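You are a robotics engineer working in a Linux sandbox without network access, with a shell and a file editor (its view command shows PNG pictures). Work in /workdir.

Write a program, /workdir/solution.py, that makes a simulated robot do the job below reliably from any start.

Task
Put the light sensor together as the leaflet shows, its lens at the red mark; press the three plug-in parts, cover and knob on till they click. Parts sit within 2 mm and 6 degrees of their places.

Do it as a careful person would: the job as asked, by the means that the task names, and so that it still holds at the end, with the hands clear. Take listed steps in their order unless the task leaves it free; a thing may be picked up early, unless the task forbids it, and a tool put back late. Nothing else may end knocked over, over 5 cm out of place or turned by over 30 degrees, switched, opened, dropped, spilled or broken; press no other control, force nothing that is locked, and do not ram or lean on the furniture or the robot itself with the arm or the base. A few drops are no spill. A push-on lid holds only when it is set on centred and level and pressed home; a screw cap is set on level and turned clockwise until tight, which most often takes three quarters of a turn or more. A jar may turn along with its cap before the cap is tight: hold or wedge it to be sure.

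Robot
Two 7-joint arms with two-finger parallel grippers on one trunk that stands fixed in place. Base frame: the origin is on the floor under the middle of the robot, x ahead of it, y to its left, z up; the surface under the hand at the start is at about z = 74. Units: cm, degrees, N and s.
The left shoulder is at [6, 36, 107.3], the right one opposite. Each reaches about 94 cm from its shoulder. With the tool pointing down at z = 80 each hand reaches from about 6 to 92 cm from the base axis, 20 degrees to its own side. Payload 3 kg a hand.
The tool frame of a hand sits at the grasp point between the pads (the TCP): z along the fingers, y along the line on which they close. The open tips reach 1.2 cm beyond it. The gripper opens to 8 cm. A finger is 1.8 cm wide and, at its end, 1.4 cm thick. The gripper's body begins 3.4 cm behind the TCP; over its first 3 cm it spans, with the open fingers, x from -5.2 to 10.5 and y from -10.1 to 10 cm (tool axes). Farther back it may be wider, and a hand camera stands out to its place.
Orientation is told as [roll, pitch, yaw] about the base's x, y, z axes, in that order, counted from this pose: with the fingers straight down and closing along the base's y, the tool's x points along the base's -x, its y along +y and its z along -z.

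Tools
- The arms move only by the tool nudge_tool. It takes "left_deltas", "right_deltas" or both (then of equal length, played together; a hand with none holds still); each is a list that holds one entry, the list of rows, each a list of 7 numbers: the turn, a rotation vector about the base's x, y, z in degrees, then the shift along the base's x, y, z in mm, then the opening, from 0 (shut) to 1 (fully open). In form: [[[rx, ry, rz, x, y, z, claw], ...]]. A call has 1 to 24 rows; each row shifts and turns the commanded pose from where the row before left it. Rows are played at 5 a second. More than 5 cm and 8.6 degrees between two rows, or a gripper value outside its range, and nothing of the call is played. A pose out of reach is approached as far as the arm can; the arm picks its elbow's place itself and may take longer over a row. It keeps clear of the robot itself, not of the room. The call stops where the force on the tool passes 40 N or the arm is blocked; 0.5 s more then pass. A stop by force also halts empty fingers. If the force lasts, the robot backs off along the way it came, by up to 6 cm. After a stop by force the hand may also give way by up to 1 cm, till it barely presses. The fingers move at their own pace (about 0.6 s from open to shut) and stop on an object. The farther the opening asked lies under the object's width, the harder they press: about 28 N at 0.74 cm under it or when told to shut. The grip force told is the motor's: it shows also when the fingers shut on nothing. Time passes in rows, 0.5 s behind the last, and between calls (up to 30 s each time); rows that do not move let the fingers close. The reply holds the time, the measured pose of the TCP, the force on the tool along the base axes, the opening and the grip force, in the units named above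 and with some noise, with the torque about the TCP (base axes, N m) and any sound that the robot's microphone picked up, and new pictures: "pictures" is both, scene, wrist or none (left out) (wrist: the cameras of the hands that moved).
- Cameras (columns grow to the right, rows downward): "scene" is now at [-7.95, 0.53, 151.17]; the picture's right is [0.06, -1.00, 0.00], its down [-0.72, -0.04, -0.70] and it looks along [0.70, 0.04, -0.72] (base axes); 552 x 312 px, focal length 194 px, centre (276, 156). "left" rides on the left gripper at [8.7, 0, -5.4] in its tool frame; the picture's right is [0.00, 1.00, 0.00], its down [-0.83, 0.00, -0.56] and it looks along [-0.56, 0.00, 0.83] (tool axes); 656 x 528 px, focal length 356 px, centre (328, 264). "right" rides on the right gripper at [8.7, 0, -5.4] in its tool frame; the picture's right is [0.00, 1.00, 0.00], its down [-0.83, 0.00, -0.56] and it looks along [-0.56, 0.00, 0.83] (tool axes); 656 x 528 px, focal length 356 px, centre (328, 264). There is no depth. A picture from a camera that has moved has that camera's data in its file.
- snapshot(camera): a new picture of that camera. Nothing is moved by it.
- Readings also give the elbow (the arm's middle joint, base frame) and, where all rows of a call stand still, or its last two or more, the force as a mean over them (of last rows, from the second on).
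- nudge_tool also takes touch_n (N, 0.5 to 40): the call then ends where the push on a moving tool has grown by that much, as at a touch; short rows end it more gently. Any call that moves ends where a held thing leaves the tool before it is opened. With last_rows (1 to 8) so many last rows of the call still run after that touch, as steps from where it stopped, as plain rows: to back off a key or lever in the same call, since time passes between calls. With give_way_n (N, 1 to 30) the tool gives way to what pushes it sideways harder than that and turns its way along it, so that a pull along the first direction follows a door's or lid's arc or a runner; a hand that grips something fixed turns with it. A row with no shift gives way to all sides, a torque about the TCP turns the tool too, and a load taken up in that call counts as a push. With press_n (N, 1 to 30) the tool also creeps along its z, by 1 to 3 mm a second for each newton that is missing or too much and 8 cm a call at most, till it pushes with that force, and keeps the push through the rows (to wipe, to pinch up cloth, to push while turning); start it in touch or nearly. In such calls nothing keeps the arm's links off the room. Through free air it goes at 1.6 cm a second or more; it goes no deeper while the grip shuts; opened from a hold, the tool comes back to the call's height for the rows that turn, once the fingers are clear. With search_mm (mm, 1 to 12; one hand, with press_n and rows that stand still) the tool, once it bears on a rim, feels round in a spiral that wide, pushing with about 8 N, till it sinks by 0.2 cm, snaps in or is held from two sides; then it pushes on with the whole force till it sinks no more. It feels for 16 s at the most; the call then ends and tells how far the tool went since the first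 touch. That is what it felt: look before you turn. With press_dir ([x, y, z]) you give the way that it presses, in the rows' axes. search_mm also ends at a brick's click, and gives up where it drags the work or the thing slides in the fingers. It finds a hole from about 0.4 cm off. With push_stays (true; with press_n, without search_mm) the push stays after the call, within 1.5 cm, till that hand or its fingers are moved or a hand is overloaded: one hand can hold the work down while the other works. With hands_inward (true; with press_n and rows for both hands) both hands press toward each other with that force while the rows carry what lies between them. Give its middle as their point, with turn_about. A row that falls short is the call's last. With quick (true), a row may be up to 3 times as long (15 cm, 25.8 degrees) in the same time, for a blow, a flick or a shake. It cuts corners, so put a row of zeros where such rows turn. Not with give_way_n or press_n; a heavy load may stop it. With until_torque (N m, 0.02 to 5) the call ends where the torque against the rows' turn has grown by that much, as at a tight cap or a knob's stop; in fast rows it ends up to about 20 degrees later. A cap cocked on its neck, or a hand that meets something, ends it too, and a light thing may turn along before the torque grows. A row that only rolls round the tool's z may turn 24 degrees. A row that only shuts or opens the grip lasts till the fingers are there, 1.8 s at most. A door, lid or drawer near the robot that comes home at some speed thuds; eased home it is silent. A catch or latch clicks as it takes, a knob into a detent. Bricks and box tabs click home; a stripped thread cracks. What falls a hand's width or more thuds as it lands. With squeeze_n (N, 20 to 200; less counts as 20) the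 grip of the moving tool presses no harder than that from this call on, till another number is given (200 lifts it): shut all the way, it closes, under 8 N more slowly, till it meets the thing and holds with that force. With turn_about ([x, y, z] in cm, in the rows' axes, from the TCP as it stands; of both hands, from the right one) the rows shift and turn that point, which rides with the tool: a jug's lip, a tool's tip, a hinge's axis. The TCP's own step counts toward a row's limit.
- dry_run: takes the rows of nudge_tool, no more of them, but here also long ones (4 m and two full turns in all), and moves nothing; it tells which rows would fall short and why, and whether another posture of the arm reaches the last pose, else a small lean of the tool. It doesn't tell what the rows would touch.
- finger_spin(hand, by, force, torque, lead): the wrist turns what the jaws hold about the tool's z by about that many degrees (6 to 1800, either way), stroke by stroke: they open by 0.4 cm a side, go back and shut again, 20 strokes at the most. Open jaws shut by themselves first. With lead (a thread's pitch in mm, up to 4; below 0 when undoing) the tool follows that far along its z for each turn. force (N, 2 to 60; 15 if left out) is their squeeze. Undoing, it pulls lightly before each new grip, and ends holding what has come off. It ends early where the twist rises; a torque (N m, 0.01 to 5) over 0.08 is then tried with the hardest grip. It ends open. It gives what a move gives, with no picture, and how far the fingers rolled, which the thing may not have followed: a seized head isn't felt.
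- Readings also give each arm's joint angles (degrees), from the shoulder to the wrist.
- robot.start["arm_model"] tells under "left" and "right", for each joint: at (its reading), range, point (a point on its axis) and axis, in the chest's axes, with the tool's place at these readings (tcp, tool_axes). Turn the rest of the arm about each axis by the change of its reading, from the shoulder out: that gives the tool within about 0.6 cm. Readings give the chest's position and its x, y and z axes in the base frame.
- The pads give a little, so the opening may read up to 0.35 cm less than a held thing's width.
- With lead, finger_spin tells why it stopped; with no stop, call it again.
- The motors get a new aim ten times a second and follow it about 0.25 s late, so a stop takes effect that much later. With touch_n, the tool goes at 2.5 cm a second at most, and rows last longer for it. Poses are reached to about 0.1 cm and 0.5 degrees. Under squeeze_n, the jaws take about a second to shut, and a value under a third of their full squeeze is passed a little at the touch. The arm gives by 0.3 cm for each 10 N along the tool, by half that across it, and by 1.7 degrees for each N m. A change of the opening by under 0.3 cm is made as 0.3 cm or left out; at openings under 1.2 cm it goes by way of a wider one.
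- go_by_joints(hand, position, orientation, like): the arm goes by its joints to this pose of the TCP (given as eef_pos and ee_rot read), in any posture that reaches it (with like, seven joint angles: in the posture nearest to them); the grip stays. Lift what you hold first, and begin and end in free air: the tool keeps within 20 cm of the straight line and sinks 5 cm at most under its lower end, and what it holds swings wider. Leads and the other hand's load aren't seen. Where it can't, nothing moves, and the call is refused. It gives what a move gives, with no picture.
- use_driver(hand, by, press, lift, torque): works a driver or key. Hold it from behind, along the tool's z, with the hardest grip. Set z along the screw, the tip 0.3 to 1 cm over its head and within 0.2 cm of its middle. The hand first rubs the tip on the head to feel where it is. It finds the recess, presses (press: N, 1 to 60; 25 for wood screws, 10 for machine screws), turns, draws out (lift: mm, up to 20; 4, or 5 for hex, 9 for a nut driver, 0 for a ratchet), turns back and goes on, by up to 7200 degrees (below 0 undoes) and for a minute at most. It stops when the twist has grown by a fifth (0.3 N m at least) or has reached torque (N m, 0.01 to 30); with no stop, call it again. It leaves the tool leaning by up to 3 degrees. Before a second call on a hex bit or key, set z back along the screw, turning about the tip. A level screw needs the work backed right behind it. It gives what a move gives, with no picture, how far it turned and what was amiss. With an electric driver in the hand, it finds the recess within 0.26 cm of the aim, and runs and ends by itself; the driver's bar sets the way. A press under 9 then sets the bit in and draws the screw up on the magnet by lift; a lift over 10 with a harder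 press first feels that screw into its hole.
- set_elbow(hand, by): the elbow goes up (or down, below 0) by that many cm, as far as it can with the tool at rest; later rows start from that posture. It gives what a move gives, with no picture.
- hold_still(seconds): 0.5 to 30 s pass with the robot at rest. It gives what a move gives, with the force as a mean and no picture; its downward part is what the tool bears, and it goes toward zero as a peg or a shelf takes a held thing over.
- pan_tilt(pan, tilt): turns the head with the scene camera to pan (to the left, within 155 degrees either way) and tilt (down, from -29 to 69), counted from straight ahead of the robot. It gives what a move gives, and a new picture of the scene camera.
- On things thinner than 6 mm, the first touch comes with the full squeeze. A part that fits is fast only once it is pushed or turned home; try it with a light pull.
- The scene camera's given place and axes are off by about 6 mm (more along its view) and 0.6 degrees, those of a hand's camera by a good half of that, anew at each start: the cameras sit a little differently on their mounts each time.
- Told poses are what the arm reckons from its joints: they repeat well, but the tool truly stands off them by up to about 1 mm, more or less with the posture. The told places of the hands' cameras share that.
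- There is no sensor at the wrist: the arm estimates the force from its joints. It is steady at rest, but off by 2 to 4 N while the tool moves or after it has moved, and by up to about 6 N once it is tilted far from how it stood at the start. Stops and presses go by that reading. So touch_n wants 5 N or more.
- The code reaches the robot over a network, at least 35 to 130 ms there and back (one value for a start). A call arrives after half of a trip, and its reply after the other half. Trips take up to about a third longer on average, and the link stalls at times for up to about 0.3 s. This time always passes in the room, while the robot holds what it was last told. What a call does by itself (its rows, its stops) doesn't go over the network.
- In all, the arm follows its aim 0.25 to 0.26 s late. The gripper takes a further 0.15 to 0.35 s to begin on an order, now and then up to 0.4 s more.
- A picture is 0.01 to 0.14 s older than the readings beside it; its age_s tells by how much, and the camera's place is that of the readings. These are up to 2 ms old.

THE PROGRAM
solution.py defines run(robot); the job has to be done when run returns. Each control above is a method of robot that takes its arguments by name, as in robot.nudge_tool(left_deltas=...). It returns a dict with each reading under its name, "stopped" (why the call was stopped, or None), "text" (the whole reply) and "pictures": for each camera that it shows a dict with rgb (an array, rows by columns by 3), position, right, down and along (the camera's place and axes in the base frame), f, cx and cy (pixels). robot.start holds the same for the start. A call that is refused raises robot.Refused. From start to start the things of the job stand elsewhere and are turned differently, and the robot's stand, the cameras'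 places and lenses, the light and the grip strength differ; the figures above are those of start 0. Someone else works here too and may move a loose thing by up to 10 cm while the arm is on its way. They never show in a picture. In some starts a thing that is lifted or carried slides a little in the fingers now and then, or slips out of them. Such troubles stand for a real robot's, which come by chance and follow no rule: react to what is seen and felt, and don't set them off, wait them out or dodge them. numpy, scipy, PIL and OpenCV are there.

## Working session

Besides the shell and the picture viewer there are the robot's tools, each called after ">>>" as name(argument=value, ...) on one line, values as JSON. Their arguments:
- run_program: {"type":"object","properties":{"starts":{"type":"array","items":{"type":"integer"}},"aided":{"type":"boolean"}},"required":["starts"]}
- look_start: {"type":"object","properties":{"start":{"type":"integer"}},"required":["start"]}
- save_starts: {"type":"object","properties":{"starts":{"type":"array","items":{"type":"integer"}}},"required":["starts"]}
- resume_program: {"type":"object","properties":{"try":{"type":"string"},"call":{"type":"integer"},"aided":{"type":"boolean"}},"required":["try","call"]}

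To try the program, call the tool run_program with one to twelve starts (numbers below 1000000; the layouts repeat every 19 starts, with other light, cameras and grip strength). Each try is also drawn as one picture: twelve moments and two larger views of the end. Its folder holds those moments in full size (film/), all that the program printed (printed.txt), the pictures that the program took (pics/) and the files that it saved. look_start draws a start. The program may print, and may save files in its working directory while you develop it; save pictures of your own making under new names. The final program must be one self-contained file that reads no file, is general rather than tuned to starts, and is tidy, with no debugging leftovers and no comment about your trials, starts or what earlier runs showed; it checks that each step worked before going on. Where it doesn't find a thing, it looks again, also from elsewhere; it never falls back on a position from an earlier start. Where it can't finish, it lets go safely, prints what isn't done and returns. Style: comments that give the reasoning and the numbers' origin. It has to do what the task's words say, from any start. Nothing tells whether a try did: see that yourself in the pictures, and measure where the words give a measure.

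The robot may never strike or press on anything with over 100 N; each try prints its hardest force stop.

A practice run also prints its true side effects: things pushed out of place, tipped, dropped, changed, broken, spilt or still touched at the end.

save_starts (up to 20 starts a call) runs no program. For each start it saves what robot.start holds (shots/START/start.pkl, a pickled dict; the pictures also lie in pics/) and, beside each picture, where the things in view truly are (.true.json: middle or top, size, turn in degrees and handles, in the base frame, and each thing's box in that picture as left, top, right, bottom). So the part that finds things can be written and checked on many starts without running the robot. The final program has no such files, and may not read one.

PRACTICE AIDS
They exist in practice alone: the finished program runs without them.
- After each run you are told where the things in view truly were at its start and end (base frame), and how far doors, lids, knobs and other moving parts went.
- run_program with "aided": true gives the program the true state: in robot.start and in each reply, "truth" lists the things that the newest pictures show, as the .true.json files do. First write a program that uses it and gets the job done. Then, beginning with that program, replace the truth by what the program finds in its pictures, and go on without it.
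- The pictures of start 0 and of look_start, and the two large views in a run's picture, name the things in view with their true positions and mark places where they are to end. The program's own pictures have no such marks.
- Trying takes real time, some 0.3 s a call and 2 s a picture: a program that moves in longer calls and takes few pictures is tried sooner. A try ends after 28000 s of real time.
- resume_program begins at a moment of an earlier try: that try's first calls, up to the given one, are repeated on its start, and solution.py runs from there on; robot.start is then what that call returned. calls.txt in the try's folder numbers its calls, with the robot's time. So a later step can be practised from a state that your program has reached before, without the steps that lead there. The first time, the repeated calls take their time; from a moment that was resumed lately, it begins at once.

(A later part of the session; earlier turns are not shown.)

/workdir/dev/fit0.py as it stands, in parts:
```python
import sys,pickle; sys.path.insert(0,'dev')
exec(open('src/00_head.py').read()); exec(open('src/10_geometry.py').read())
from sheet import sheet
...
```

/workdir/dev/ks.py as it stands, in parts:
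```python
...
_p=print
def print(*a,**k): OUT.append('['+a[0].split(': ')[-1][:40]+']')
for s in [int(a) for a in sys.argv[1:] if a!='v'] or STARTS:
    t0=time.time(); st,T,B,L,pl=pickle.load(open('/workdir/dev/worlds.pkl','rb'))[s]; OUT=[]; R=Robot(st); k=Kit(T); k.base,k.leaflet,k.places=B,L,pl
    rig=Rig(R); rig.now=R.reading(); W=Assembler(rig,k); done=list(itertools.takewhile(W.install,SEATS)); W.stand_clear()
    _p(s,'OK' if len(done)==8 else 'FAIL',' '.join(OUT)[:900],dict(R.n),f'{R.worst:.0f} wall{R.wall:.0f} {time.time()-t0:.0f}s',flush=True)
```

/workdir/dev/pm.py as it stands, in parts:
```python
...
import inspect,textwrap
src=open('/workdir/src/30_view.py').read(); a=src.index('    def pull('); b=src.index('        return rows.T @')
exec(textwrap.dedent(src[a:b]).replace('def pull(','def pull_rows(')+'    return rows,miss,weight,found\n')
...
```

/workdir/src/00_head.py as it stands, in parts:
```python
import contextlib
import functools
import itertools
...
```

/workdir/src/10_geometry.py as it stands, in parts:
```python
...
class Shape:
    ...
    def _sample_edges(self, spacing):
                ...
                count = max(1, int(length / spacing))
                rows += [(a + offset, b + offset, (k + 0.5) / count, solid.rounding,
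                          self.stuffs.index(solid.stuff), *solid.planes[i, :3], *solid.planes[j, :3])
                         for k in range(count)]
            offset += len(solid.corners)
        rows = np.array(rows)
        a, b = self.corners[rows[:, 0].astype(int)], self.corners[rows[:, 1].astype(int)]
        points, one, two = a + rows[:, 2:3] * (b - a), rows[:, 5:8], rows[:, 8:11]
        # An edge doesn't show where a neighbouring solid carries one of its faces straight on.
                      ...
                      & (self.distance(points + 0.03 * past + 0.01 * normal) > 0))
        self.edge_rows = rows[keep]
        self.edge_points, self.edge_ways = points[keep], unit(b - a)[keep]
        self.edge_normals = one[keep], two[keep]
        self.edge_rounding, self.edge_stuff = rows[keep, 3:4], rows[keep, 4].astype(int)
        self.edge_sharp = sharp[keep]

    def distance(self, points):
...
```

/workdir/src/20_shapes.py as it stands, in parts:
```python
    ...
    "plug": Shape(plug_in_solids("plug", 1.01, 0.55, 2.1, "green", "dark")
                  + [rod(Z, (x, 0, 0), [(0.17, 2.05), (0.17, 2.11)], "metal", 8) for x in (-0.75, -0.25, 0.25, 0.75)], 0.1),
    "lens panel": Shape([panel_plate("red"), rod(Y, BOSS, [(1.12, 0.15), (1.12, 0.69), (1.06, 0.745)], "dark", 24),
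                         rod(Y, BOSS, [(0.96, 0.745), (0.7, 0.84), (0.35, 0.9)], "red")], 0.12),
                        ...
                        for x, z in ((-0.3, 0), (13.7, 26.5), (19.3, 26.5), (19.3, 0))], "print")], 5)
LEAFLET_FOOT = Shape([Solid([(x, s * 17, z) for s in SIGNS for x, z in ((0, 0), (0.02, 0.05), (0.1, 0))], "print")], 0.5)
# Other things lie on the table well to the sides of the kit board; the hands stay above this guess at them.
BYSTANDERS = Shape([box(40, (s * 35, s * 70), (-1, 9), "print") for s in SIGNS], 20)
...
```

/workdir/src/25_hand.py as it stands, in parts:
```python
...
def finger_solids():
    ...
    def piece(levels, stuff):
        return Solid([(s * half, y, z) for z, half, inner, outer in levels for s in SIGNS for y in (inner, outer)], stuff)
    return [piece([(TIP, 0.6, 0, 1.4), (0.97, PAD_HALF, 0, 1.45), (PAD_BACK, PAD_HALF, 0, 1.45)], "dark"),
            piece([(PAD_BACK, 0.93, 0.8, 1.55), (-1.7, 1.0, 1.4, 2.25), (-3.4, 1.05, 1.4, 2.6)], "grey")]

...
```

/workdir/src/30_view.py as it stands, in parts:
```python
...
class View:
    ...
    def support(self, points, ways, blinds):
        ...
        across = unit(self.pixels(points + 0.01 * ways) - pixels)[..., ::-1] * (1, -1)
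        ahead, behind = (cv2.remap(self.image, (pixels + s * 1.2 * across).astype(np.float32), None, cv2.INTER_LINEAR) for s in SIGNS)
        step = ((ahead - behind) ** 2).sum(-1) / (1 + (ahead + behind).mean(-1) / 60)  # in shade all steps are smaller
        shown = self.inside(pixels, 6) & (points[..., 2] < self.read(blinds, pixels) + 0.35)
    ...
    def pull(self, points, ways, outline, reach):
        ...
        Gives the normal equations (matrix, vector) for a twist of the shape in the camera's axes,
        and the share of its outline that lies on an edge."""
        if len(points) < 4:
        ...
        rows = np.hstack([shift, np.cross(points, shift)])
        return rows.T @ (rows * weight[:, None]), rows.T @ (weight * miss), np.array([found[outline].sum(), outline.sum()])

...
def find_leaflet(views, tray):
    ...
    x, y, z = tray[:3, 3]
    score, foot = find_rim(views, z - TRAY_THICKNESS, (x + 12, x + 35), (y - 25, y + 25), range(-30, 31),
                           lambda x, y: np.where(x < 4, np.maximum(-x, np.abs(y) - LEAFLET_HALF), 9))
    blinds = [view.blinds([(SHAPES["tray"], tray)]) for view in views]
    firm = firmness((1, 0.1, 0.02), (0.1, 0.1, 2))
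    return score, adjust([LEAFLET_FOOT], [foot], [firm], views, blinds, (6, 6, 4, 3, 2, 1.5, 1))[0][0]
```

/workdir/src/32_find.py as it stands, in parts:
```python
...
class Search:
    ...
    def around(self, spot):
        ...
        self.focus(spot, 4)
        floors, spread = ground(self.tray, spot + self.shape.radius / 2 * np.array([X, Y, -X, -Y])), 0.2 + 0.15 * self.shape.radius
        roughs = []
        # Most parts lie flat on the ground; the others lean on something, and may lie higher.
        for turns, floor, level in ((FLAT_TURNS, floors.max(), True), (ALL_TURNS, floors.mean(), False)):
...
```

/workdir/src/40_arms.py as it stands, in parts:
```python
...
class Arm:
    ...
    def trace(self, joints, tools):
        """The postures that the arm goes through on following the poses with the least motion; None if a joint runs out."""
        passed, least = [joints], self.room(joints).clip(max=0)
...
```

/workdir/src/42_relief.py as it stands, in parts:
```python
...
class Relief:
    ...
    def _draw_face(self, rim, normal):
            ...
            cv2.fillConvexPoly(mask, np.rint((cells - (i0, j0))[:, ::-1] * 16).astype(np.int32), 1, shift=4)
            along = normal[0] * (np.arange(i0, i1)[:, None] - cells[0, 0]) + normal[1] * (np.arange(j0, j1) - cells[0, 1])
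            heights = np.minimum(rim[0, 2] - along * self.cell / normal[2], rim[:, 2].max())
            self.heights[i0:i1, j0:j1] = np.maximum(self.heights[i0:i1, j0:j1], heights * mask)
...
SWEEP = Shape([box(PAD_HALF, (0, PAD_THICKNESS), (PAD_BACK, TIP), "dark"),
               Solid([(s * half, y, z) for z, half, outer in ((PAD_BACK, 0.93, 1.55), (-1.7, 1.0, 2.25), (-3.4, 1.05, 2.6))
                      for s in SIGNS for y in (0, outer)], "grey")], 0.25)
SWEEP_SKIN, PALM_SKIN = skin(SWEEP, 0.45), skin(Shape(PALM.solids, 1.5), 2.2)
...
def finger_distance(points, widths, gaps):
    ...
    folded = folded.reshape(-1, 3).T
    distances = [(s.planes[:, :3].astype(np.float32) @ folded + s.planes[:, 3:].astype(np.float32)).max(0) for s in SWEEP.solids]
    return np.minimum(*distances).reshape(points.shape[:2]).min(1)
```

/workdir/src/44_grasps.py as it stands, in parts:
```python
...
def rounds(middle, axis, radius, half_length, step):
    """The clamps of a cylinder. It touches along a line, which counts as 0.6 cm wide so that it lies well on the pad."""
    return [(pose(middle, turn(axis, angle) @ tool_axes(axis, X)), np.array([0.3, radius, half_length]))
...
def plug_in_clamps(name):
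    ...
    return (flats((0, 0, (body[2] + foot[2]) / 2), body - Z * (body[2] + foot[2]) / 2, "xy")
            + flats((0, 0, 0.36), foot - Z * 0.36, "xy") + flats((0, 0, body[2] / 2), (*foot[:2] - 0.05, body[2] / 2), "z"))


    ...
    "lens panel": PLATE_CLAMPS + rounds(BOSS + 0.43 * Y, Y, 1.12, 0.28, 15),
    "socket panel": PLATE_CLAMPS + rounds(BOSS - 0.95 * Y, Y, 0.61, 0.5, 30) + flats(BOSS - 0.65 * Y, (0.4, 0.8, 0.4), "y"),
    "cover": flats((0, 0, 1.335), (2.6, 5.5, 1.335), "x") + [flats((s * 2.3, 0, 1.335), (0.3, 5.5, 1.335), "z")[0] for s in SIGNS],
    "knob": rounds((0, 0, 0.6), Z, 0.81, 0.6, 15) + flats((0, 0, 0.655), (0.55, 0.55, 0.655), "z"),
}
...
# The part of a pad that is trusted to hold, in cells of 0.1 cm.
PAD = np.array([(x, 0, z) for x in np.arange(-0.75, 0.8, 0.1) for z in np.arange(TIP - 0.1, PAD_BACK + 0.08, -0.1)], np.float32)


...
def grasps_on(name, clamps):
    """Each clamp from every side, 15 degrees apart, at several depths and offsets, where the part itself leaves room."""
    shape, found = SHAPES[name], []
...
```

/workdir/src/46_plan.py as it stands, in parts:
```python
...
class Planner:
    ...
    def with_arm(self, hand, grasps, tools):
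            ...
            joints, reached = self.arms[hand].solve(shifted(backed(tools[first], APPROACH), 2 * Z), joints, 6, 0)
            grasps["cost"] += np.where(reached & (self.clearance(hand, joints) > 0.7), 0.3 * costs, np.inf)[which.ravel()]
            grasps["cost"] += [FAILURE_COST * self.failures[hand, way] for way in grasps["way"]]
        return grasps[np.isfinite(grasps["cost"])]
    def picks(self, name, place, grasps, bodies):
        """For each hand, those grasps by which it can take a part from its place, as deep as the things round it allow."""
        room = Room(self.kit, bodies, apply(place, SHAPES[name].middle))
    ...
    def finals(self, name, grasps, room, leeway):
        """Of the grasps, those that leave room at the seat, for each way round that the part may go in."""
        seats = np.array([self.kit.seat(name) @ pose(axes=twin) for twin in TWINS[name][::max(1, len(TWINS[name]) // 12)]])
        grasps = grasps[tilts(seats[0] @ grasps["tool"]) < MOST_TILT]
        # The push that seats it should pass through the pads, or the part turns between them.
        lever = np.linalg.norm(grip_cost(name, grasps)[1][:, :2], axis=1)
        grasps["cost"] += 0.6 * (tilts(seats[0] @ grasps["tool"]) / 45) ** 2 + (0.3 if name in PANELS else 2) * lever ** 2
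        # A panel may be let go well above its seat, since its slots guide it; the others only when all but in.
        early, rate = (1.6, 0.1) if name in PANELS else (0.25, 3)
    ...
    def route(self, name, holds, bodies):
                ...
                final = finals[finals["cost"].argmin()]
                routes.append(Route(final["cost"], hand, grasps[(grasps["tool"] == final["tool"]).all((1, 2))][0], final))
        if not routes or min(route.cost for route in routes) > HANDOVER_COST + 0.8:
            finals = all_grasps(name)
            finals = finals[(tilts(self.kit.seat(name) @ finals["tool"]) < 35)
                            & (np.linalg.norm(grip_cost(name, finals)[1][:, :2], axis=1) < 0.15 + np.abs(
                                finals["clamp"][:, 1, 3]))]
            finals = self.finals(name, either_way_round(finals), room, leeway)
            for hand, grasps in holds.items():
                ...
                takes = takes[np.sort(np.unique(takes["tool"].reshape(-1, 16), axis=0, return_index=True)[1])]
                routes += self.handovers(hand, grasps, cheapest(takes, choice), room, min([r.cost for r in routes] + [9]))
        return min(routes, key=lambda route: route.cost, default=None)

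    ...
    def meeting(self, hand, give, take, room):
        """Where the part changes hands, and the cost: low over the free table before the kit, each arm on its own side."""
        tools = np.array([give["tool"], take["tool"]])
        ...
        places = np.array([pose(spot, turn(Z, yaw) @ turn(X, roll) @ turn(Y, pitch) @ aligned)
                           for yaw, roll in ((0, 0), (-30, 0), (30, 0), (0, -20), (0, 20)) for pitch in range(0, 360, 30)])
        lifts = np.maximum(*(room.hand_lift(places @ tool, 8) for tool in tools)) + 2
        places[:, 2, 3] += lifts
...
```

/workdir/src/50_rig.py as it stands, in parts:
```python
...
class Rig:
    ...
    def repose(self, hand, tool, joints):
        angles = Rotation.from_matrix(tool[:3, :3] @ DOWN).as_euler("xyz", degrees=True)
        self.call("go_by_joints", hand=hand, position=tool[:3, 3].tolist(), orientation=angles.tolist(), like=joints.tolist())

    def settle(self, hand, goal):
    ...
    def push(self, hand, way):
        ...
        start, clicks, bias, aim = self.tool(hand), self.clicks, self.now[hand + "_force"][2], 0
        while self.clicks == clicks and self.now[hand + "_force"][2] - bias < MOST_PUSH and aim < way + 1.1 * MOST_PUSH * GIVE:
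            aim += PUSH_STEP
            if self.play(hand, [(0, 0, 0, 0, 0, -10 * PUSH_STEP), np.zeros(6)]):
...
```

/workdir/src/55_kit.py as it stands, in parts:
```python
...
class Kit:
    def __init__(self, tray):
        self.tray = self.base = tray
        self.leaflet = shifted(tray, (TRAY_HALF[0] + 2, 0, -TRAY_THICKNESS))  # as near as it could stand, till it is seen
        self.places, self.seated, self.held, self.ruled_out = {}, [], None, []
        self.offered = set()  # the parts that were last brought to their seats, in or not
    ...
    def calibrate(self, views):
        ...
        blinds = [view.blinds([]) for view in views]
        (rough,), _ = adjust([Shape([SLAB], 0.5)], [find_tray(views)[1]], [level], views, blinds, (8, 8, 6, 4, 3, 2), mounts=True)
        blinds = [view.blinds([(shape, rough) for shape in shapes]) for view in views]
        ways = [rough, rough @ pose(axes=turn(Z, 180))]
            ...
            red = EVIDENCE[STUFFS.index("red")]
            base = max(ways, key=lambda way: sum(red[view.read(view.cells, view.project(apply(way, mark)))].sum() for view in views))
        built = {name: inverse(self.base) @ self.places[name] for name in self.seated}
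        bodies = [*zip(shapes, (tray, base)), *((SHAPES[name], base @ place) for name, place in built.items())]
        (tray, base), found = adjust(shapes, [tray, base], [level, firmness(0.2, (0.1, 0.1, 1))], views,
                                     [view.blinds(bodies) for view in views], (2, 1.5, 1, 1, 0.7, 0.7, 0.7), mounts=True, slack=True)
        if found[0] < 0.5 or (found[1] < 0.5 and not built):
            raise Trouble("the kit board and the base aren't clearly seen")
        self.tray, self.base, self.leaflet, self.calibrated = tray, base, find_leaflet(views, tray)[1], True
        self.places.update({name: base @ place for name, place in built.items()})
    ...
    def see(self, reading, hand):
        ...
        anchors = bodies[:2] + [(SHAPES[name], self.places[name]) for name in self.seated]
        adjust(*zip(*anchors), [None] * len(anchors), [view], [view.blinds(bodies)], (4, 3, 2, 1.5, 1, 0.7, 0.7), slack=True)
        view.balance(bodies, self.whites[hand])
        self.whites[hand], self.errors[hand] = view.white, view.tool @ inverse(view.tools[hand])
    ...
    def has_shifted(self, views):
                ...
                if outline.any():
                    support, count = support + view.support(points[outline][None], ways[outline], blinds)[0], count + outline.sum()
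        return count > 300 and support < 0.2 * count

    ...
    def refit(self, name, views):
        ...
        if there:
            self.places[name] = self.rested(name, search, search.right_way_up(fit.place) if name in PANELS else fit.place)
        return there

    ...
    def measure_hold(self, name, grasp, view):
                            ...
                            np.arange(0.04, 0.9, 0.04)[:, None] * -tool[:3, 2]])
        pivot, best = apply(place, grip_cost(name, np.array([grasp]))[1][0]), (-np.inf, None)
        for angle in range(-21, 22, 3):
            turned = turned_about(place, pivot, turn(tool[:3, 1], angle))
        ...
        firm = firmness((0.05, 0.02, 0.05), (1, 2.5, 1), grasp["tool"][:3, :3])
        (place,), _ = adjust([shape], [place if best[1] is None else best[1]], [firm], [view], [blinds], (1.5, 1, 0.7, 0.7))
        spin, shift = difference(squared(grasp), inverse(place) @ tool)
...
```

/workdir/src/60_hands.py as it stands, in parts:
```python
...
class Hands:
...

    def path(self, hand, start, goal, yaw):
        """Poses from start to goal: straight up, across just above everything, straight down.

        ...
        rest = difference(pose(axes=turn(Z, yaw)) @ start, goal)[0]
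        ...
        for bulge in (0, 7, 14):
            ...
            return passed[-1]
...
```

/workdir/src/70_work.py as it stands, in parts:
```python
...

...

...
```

```bash
cd /workdir; cp -r src dev/src_before_tidy; cat > /tmp/e.py <<'E'
exec(open('/workdir/dev/sub.py').read())
sub('00_head.py',('import contextlib\n','''"""Puts the light sensor together in the leaflet's order: circuit board, relay, fuse, plug, lens panel
(at the red mark), socket panel, cover, knob.

Every part is known as a set of convex solids. Fitting these to the hand cameras' pictures tells where
a part lies, how it sits in the fingers and whether it is home. A part that lies on its side changes
hands on the way, so that it comes upright. No step relies on the one before it: each begins with a
look, so a part that has been moved or has slipped is simply found and taken again.
"""
import contextlib
'''))
sub('10_geometry.py',
('''                rows += [(a + offset, b + offset, (k + 0.5) / count, solid.rounding,
                          self.stuffs.index(solid.stuff), *solid.planes[i, :3], *solid.planes[j, :3])
                         for k in range(count)]
''','''                rows += [(a + offset, b + offset, (k + 0.5) / count, solid.rounding,
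                          *solid.planes[i, :3], *solid.planes[j, :3]) for k in range(count)]
'''),
('rows[:, 5:8], rows[:, 8:11]','rows[:, 4:7], rows[:, 7:10]'),
('        self.edge_rows = rows[keep]\n',''),
('''        self.edge_rounding, self.edge_stuff = rows[keep, 3:4], rows[keep, 4].astype(int)
        self.edge_sharp = sharp[keep]
''','''        self.edge_rounding, self.edge_sharp = rows[keep, 3:4], sharp[keep]
'''))
sub('20_shapes.py',
('''"metal", 8) for x in (-0.75, -0.25, 0.25, 0.75)], 0.1),''','''"metal", 8)
                     for x in (-0.75, -0.25, 0.25, 0.75)], 0.1),'''),
('''LEAFLET_FOOT = Shape([Solid([(x, s * 17, z) for s in SIGNS for x, z in ((0, 0), (0.02, 0.05), (0.1, 0))], "print")], 0.5)''',
'''LEAFLET_FOOT = Shape([Solid([(x, s * 17, z) for s in SIGNS
                             for x, z in ((0, 0), (0.02, 0.05), (0.1, 0))], "print")], 0.5)'''))
sub('25_hand.py',('''        return Solid([(s * half, y, z) for z, half, inner, outer in levels for s in SIGNS for y in (inner, outer)], stuff)''',
'''        return Solid([(s * half, y, z) for z, half, *faces in levels for s in SIGNS for y in faces], stuff)'''))
sub('30_view.py',
('''        ahead, behind = (cv2.remap(self.image, (pixels + s * 1.2 * across).astype(np.float32), None, cv2.INTER_LINEAR) for s in SIGNS)''',
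'''        ahead, behind = (cv2.remap(self.image, (pixels + s * 1.2 * across).astype(np.float32), None, cv2.INTER_LINEAR)
                         for s in SIGNS)'''),
('''        return rows.T @ (rows * weight[:, None]), rows.T @ (weight * miss), np.array([found[outline].sum(), outline.sum()])''',
'''        share = np.array([found[outline].sum(), outline.sum()])
        return rows.T @ (rows * weight[:, None]), rows.T @ (weight * miss), share'''),
('''        and the share of its outline that lies on an edge."""''','''        and how many points of its outline lie on an edge, out of how many."""'''),
('''    score, foot = find_rim(views, z - TRAY_THICKNESS, (x + 12, x + 35), (y - 25, y + 25), range(-30, 31),
                           lambda''','''    _, foot = find_rim(views, z - TRAY_THICKNESS, (x + 12, x + 35), (y - 25, y + 25), range(-30, 31),
                       lambda'''),
('return score, adjust([LEAFLET_FOOT]','return adjust([LEAFLET_FOOT]'))
sub('32_find.py',
('''        floors, spread = ground(self.tray, spot + self.shape.radius / 2 * np.array([X, Y, -X, -Y])), 0.2 + 0.15 * self.shape.radius
        roughs = []
''','''        floors = ground(self.tray, spot + self.shape.radius / 2 * np.array([X, Y, -X, -Y]))
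        spread, roughs = 0.2 + 0.15 * self.shape.radius, []
'''))
sub('40_arms.py',('"""The postures that the arm goes through on following the poses with the least motion; None if a joint runs out."""','"""The postures that follow the poses with the least motion; None if a joint runs out."""'))
sub('42_relief.py',
('''            along = normal[0] * (np.arange(i0, i1)[:, None] - cells[0, 0]) + normal[1] * (np.arange(j0, j1) - cells[0, 1])
''','''            i, j = np.ogrid[i0:i1, j0:j1]
            along = normal[0] * (i - cells[0, 0]) + normal[1] * (j - cells[0, 1])
'''),
('''               Solid([(s * half, y, z) for z, half, outer in ((PAD_BACK, 0.93, 1.55), (-1.7, 1.0, 2.25), (-3.4, 1.05, 2.6))
''','''               Solid([(s * half, y, z)
                      for z, half, outer in ((PAD_BACK, 0.93, 1.55), (-1.7, 1.0, 2.25), (-3.4, 1.05, 2.6))
'''),
('''    distances = [(s.planes[:, :3].astype(np.float32) @ folded + s.planes[:, 3:].astype(np.float32)).max(0) for s in SWEEP.solids]
''','''    distances = [(planes[:, :3] @ folded + planes[:, 3:]).max(0)
                 for planes in np.split(SWEEP.planes, SWEEP.first_plane[1:])]
'''))
sub('44_grasps.py',
('"""The clamps of a cylinder. It touches along a line, which counts as 0.6 cm wide so that it lies well on the pad."""','"""The clamps of a cylinder. Its line of touch counts as 0.6 cm wide, so that it lies well on the pad."""'),
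('''            + flats((0, 0, 0.36), foot - Z * 0.36, "xy") + flats(''','''            + flats((0, 0, 0.36), foot - Z * 0.36, "xy")
            + flats('''),
('''    "socket panel": PLATE_CLAMPS + rounds(BOSS - 0.95 * Y, Y, 0.61, 0.5, 30) + flats(BOSS - 0.65 * Y, (0.4, 0.8, 0.4), "y"),
    "cover": flats((0, 0, 1.335), (2.6, 5.5, 1.335), "x") + [flats((s * 2.3, 0, 1.335), (0.3, 5.5, 1.335), "z")[0] for s in SIGNS],
''','''    "socket panel": (PLATE_CLAMPS + rounds(BOSS - 0.95 * Y, Y, 0.61, 0.5, 30)
                     + flats(BOSS - 0.65 * Y, (0.4, 0.8, 0.4), "y")),
    "cover": (flats((0, 0, 1.335), (2.6, 5.5, 1.335), "x")
              + [flats((s * 2.3, 0, 1.335), (0.3, 5.5, 1.335), "z")[0] for s in SIGNS]),
'''),
('''for x in np.arange(-0.75, 0.8, 0.1) for z in np.arange(TIP''','''for x in np.arange(-0.75, 0.8, 0.1)
                for z in np.arange(TIP'''),
('"""Each clamp from every side, 15 degrees apart, at several depths and offsets, where the part itself leaves room."""','"""Each clamp from every side, 15 degrees apart, at several depths and offsets, where the part leaves room."""'))
sub('46_plan.py',
('''            grasps["cost"] += np.where(reached & (self.clearance(hand, joints) > 0.7), 0.3 * costs, np.inf)[which.ravel()]
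''','''            reached &= self.clearance(hand, joints) > 0.7
            grasps["cost"] += np.where(reached, 0.3 * costs, np.inf)[which.ravel()]
'''),
('"""For each hand, those grasps by which it can take a part from its place, as deep as the things round it allow."""','"""For each hand, the grasps by which it can take a part from its place, as deep as its neighbours allow."""'),
('''        seats = np.array([self.kit.seat(name) @ pose(axes=twin) for twin in TWINS[name][::max(1, len(TWINS[name]) // 12)]])
''','''        twins = TWINS[name][::max(1, len(TWINS[name]) // 12)]
        seats = np.array([self.kit.seat(name) @ pose(axes=twin) for twin in twins])
'''),
('''        grasps["cost"] += 0.6 * (tilts(seats[0] @ grasps["tool"]) / 45) ** 2 + (0.3 if name in PANELS else 2) * lever ** 2
''','''        grasps["cost"] += (0.3 if name in PANELS else 2) * lever ** 2
        grasps["cost"] += 0.6 * (tilts(seats[0] @ grasps["tool"]) / 45) ** 2
'''),
('''                routes.append(Route(final["cost"], hand, grasps[(grasps["tool"] == final["tool"]).all((1, 2))][0], final))
''','''                grasp = grasps[(grasps["tool"] == final["tool"]).all((1, 2))][0]
                routes.append(Route(final["cost"], hand, grasp, final))
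'''),
('''            finals = finals[(tilts(self.kit.seat(name) @ finals["tool"]) < 35)
                            & (np.linalg.norm(grip_cost(name, finals)[1][:, :2], axis=1) < 0.15 + np.abs(
                                finals["clamp"][:, 1, 3]))]
''','''            # The second hand is free to choose, so it takes the part steeply and over its middle.
            finals = finals[tilts(self.kit.seat(name) @ finals["tool"]) < 35]
            lever = np.linalg.norm(grip_cost(name, finals)[1][:, :2], axis=1)
            finals = finals[lever < 0.15 + np.abs(finals["clamp"][:, 1, 3])]
'''),
('''                routes += self.handovers(hand, grasps, cheapest(takes, choice), room, min([r.cost for r in routes] + [9]))
''','''                bound = min([route.cost for route in routes] + [9])
                routes += self.handovers(hand, grasps, cheapest(takes, choice), room, bound)
'''),
('"""Where the part changes hands, and the cost: low over the free table before the kit, each arm on its own side."""','"""The cost and place of a change of hands: low over the table before the kit, each arm on its own side."""'),
('''(0, -20), (0, 20)) for pitch in range(0, 360, 30)])''','''(0, -20), (0, 20))
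                           for pitch in range(0, 360, 30)])'''))
sub('50_rig.py',
('''orientation=angles.tolist(), like=joints.tolist())''','''orientation=angles.tolist(),
                  like=joints.tolist())'''),
('''        while self.clicks == clicks and self.now[hand + "_force"][2] - bias < MOST_PUSH and aim < way + 1.1 * MOST_PUSH * GIVE:
''','''        farthest = way + 1.1 * MOST_PUSH * GIVE
        while self.clicks == clicks and self.now[hand + "_force"][2] - bias < MOST_PUSH and aim < farthest:
'''))
sub('55_kit.py',
('''        self.leaflet = shifted(tray, (TRAY_HALF[0] + 2, 0, -TRAY_THICKNESS))  # as near as it could stand, till it is seen
''','''        # Till it has been seen, the leaflet is taken to stand as near as it could.
        self.leaflet = shifted(tray, (TRAY_HALF[0] + 2, 0, -TRAY_THICKNESS))
'''),
('''views, blinds, (8, 8, 6, 4, 3, 2), mounts=True)''','''views, blinds,
                             (8, 8, 6, 4, 3, 2), mounts=True)'''),
('''.sum() for view in views))
''','''.sum()
                                                 for view in views))
'''),
('''        (tray, base), found = adjust(shapes, [tray, base], [level, firmness(0.2, (0.1, 0.1, 1))], views,
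                                     [view.blinds(bodies) for view in views], (2, 1.5, 1, 1, 0.7, 0.7, 0.7), mounts=True, slack=True)
''','''        blinds = [view.blinds(bodies) for view in views]
        (tray, base), found = adjust(shapes, [tray, base], [level, firmness(0.2, (0.1, 0.1, 1))], views, blinds,
                                     (2, 1.5, 1, 1, 0.7, 0.7, 0.7), mounts=True, slack=True)
'''),
('find_leaflet(views, tray)[1]','find_leaflet(views, tray)'),
('''[view.blinds(bodies)], (4, 3, 2, 1.5, 1, 0.7, 0.7), slack=True)''','''[view.blinds(bodies)],
               (4, 3, 2, 1.5, 1, 0.7, 0.7), slack=True)'''),
('''                    support, count = support + view.support(points[outline][None], ways[outline], blinds)[0], count + outline.sum()
''','''                    support += view.support(points[outline][None], ways[outline], blinds)[0]
                    count += outline.sum()
'''),
('''            self.places[name] = self.rested(name, search, search.right_way_up(fit.place) if name in PANELS else fit.place)
''','''            place = search.right_way_up(fit.place) if name in PANELS else fit.place
            self.places[name] = self.rested(name, search, place)
'''),
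('''(-np.inf, None)
''','''(-np.inf, place)
'''),
('''[place if best[1] is None else best[1]]''','''[best[1]]'''))
sub('60_hands.py',
('''    def path(self, hand, start, goal, yaw):
''','''    def lifts(self, tools, opening=FULL_OPENING, load=None):
        """How far the hand has to rise from each pose to be clear of what is known."""
        return Room(self.kit, self.kit.obstacles()).hand_lift(tools, opening, load) + CLEARANCE

    def path(self, hand, start, goal, yaw):
'''),
('''        shift, room, paths = goal[:3, 3] - start[:3, 3], Room(self.kit, self.kit.obstacles() + [(STRAYS, self.kit.tray)]), []
        for bulge in (0, 7, 14):
            count = int(max((np.linalg.norm(shift) + 2 * bulge) / ROW_SHIFT, (abs(yaw) + np.linalg.norm(rest)) / ROW_TURN)) + 3
''','''        shift, spin = goal[:3, 3] - start[:3, 3], abs(yaw) + np.linalg.norm(rest)
        room, paths = Room(self.kit, self.kit.obstacles() + [(STRAYS, self.kit.tray)]), []
        opening = max(self.rig.opening(hand), self.rig.asked[hand])
        for bulge in (0, 7, 14):
            count = int(max((np.linalg.norm(shift) + 2 * bulge) / ROW_SHIFT, spin / ROW_TURN)) + 3
'''),
('''room.hand_lift(tools, max(self.rig.opening(hand), self.rig.asked[hand]), self.load(hand))''','''room.hand_lift(tools, opening, self.load(hand))'''),
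('''        passed = self.planner.arms[hand].trace(joints, path)
''','''        passed = self.planner.arms[hand].trace(joints, path)
        least = min(-1, self.planner.clearance(hand, joints)[0] - 0.2)  # from a tight spot it may only get no worse
'''),
('''.min() > min(-1, self.planner.clearance(hand, joints)[0] - 0.2)):''','''.min() > least):'''),
('''            if not any(self.take_path(hand, path) for path in self.ways_to_rest(hand, self.tool(hand), self.rig.joints(hand))):
''','''            paths = self.ways_to_rest(hand, self.tool(hand), self.rig.joints(hand))
            if not any(self.take_path(hand, path) for path in paths):
'''),
('''(Room(self.kit, self.kit.obstacles()).hand_lift(tools, FULL_OPENING) + CLEARANCE).clip(0)
                costs''','''self.lifts(tools).clip(0)
                costs'''),
('''lifts = (Room(self.kit, self.kit.obstacles()).hand_lift(tools, FULL_OPENING) + CLEARANCE).clip(0)''','''lifts = self.lifts(tools).clip(0)'''),
('''        points, normals, eyes = apply(place, points + 0.02 * normals), normals @ place[:3, :3].T, (tools @ CAMERA)[:, :3, 3]
''','''        points, normals = apply(place, points + 0.02 * normals), normals @ place[:3, :3].T
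        eyes = (tools @ CAMERA)[:, :3, 3]
'''),
('''        shows, sights, fresh, chosen = shows / (shows.sum(1).max() + 1e-9), unit(eyes - middle), np.ones(len(points)), []
''','''        shows /= shows.sum(1).max() + 1e-9
        sights, fresh, chosen = unit(eyes - middle), np.ones(len(points)), []
'''),
('''        chosen.sort(key=lambda k: joints[k, 6])
        if chosen and abs(joints[chosen[-1], 6] - self.rig.joints(hand)[6]) < abs(joints[chosen[0], 6] - self.rig.joints(hand)[6]):
''','''        # They are visited in one sweep of the wrist, from its nearer end.
        rolls = joints[:, 6] - self.rig.joints(hand)[6]
        chosen.sort(key=rolls.__getitem__)
        if chosen and abs(rolls[chosen[-1]]) < abs(rolls[chosen[0]]):
'''))
sub('70_work.py',
('''PRESSES = {"board": ((0, 0, 4.2), X, 0), "relay": ((0, 0, 2.3), X, 0), "fuse": ((0, -0.3, 1.9), X, 0), "plug": ((0, 0, 2.1), X, 0),
           "lens panel": ((0, 0, 3.46), Y, 0), "socket panel": ((0, 0, 3.46), Y, 0), "cover": ((0, 0, 2.67), Y, 3.0),
           "knob": ((0, 0, 1.3), X, 0)}
''','''PRESSES = {"board": ((0, 0, 4.2), X, 0), "relay": ((0, 0, 2.3), X, 0), "fuse": ((0, -0.3, 1.9), X, 0),
           "plug": ((0, 0, 2.1), X, 0), **dict.fromkeys(PANELS, ((0, 0, 3.46), Y, 0)),
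           "cover": ((0, 0, 2.67), Y, 3.0), "knob": ((0, 0, 1.3), X, 0)}
'''),
('''"""Finds everything afresh. A part that hides under another only shows once that one is known, hence two rounds."""''','''"""Finds everything afresh. A part under another only shows once that one is known, hence two rounds."""'''),
('''        for name in self.loose():
            if name in self.kit.places and not self.kit.search(name, views).settle(self.kit.places[name], reaches=(1, 0.7)).likely():
''','''        for name in filter(self.kit.places.__contains__, self.loose()):
            if not self.kit.search(name, views).settle(self.kit.places[name], reaches=(1, 0.7)).likely():
'''),
('''        return max(0 if grasp["vague"] else grasp["width"] - 0.45, SHUT) <= self''','''        least = 0 if grasp["vague"] else grasp["width"] - 0.45
        return max(least, SHUT) <= self'''),
('''        self.trying, self.rig.asked[hand] = (hand, grasp["way"]), min(grasp["width"] + 2 * grasp["gap"] + 2, FULL_OPENING)
''','''        self.trying = hand, grasp["way"]
        self.rig.asked[hand] = min(grasp["width"] + 2 * grasp["gap"] + 2, FULL_OPENING)
'''),
('''        place = self.kit.places[name] = self.kit.rested(name, search, search.settle(before, firmness(0.1, 3), (1, 0.7)).place)
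''','''        fit = search.settle(before, firmness(0.1, 3), (1, 0.7))
        place = self.kit.places[name] = self.kit.rested(name, search, fit.place)
'''),
('''        lift = Room(self.kit, self.kit.obstacles()).hand_lift(self.tool(hand)[None], grasp["width"], self.load(hand))[0]
        self.line(hand, shifted(self.tool(hand), Z * np.clip(lift + CLEARANCE, 2, 5)), 0.5)
''','''        (lift,) = self.lifts(self.tool(hand)[None], grasp["width"], self.load(hand))
        self.line(hand, shifted(self.tool(hand), Z * np.clip(lift, 2, 5)), 0.5)
'''),
('''Room(self.kit, self.kit.obstacles()).hand_lift(tools, grasp["width"], self.load(hand)) + CLEARANCE''','''self.lifts(tools, grasp["width"], self.load(hand))'''),
('''[1] + self.rests(hand) for hand in HANDS])''','''[1] + self.rests(hand)
                          for hand in HANDS])'''),
('"""Takes a part up for its seat. Where that goes badly, it or what is in the way is moved to a free spot first."""','"""Takes a part up for its seat. If that would go badly, it or what is in the way is moved aside first."""'),
('"""Takes one step after another toward seating a part, each by what was last seen; tells whether it is seated."""','"""Takes step after step toward seating a part, each by what was last seen; tells whether it is seated."""'))
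E
python /tmp/e.py; grep -n '.\{121,\}' src/*.py | sed 's#src/##'; dev/mk.sh; python -c "import solution"; grep -n 'find_leaflet' dev/*.py | head -3
```

```text
dev/a3.py:5:    c,L=find_leaflet(vs,T); yaw=t['yaw']+90; foot=np.array(t['centre'][:2])-9.65*turn(Z,yaw)[:2,0]
dev/good_018.py:680:def find_leaflet(views, tray):
dev/good_018.py:1621:        self.tray, self.base, self.leaflet, self.calibrated = tray, base, find_leaflet(views, tray)[1], True
```

```bash
cd /workdir/dev; cat > kf.py <<'E'
# ks.py with random faults, to shake out exceptions and loops in the rare branches
src=open('/workdir/dev/ks.py').read(); head,tail=src.split("for s in [int(a)")
exec(head)
import traceback
rng=np.random.default_rng(int(sys.argv[1]) if len(sys.argv)>1 else 0); LOST={}
_n=Robot.nudge_tool
def nudge(s,**k):
    h=[h for h in HANDS if h+'_deltas' in k][0]; rows=k[h+'_deltas'][0]; moving=np.abs(np.array(rows)[:,:6]).max()>2; why=None
    if moving and len(rows)>2:
        u=rng.random()
        if u<0.006: why='the arm was blocked'
        elif u<0.03 and 'touch_n' in k: why='the push grew'
        elif u<0.05 and W.kit.held and W.kit.held.hand==h: why='the held thing left the tool'; s.width[h]=0
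        if why: k[h+'_deltas']=[rows[:rng.integers(1,len(rows))]]
    r=_n(s,**k); r['stopped']=why; return r
Robot.nudge_tool=nudge
def mh(s,n,g,v):
    g=g.copy(); g['vague']=rng.random()<0.02; return g
Kit.measure_hold=mh
Kit.refit=lambda s,n,v:rng.random()>0.06
def find(s,n,v):
    if n in s.places: LOST[n]=s.places.pop(n)
    if rng.random()>0.5 and n in LOST: s.places[n]=LOST[n]
    return n in s.places
Kit.find=find
Kit.has_gone=lambda *a:rng.random()<0.01; Kit.has_shifted=lambda *a:rng.random()<0.01
Rig.push=lambda s,h,w:rng.random()>0.3
def lay(s): s.last=s.kit.held.name
wrap(Assembler,'lay_below_hand',before=lay,after=lambda s,r:fall(s,r) if np.abs((s.kit.middle(s.last)-s.kit.base[:3,3])[:2]/(4,7)).max()>1 else None)
def print(*a,**k): OUT.append('['+a[0].split(': ')[-1].replace('the ','')[:18]+']')
exec("for s in [int(a)"+tail.replace("done=list(itertools.takewhile(W.install,SEATS)); W.stand_clear()","\n    try: done=list(itertools.takewhile(W.install,SEATS)); W.stand_clear()\n    except Exception: _p(traceback.format_exc()[-700:]); done=[]").replace("' '.join(OUT)[:900],dict(R.n)","' '.join(OUT)[-500:] if len(done)<8 else sum(o[0]=='[' for o in OUT),{k:v for k,v in R.n.items() if k.isupper()}"))
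E
(timeout 560 python kf.py 19 20 21 22 23 24 > /tmp/k1 2>&1 & timeout 560 python kf.py 29 30 31 32 33 34 > /tmp/k2 2>&1 & wait); cat /tmp/k1 /tmp/k2
```

```text
19 OK 0 {} 9 wall12 61s
20 OK 2 {} 9 wall15 49s
21 OK 1 {} 9 wall17 60s
22 OK 7 {'ELBOW': 4} 9 wall14 73s
23 OK 6 {'ELBOW': 1} 9 wall11 89s
24 OK 6 {'ELBOW': 1} 9 wall6 47s
29 OK 4 {'ELBOW': 2} 9 wall12 65s
30 OK 7 {'ELBOW': 1} 9 wall20 70s
31 OK 7 {'ELBOW': 2} 9 wall19 67s
32 OK 6 {'ELBOW': 1} 9 wall13 72s
33 OK 8 {} 9 wall6 84s
34 FAIL be take] -- [fuse can't be take] [arm was blocked] -- [fuse can't be take] -- [fuse can't be take] -- [fuse can't be take] [fuse isn't where i] -- [fuse can't be take] -- [fuse can't be take] -- [fuse can't be take] -- [fuse can't be take] -- [fuse can't be take] -- [fuse can't be take] -- [fuse can't be take] -- [fuse can't be take] -- [fuse can't be take] -- [fuse can't be take] -- [fuse can't be take] -- [fuse can't be take] [fuse isn't where i] -- [fuse can't be take] -- [fuse can't be take] {'ELBOW': 1} 9 wall12 162s
```

```bash
cd /workdir; cat dev/mk.sh; cat > dev/drop.py <<'E'

# ---- development: lets some parts fall over the base, to practise the recovery
_insert = Assembler.insert
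def _dropping(self, final):
    name, hand, grasp = self.kit.held
    if 'rng' not in DBG:
        DBG['rng'] = np.random.default_rng(int(abs(self.kit.tray[0, 3]) * 1e5) % 100000)
        DBG['drop'] = set(DBG['rng'].choice(list(SEATS), 3, replace=False, p=np.array([1, 2, 3, 2, 1.5, 1.5, 1, 1]) / 13))
    if name in DBG['drop']:
        DBG['drop'].discard(name); self.take_turn(hand); self.kit.offered.add(name)
        self.travel(hand, shifted(self.aim(final, max(ENTRY[name], 3) + 2), np.r_[DBG['rng'].uniform(-1.5, 1.5, 2), 0]))
        self.rig.grip(hand, grasp['width'] + 1.5); self.rig.grip(hand, 0)
        raise Trouble('DROPPED')
    return _insert(self, final)
Assembler.insert = _dropping
CUT = 22
E
cat dev/tail.py dev/drop.py > dev/t2.py; dev/mk.sh dev/t2.py; python -c "import solution"; rm -f log.txt
```

```text
#!/bin/bash
cat /workdir/src/*.py "$@" > /workdir/solution.py
```

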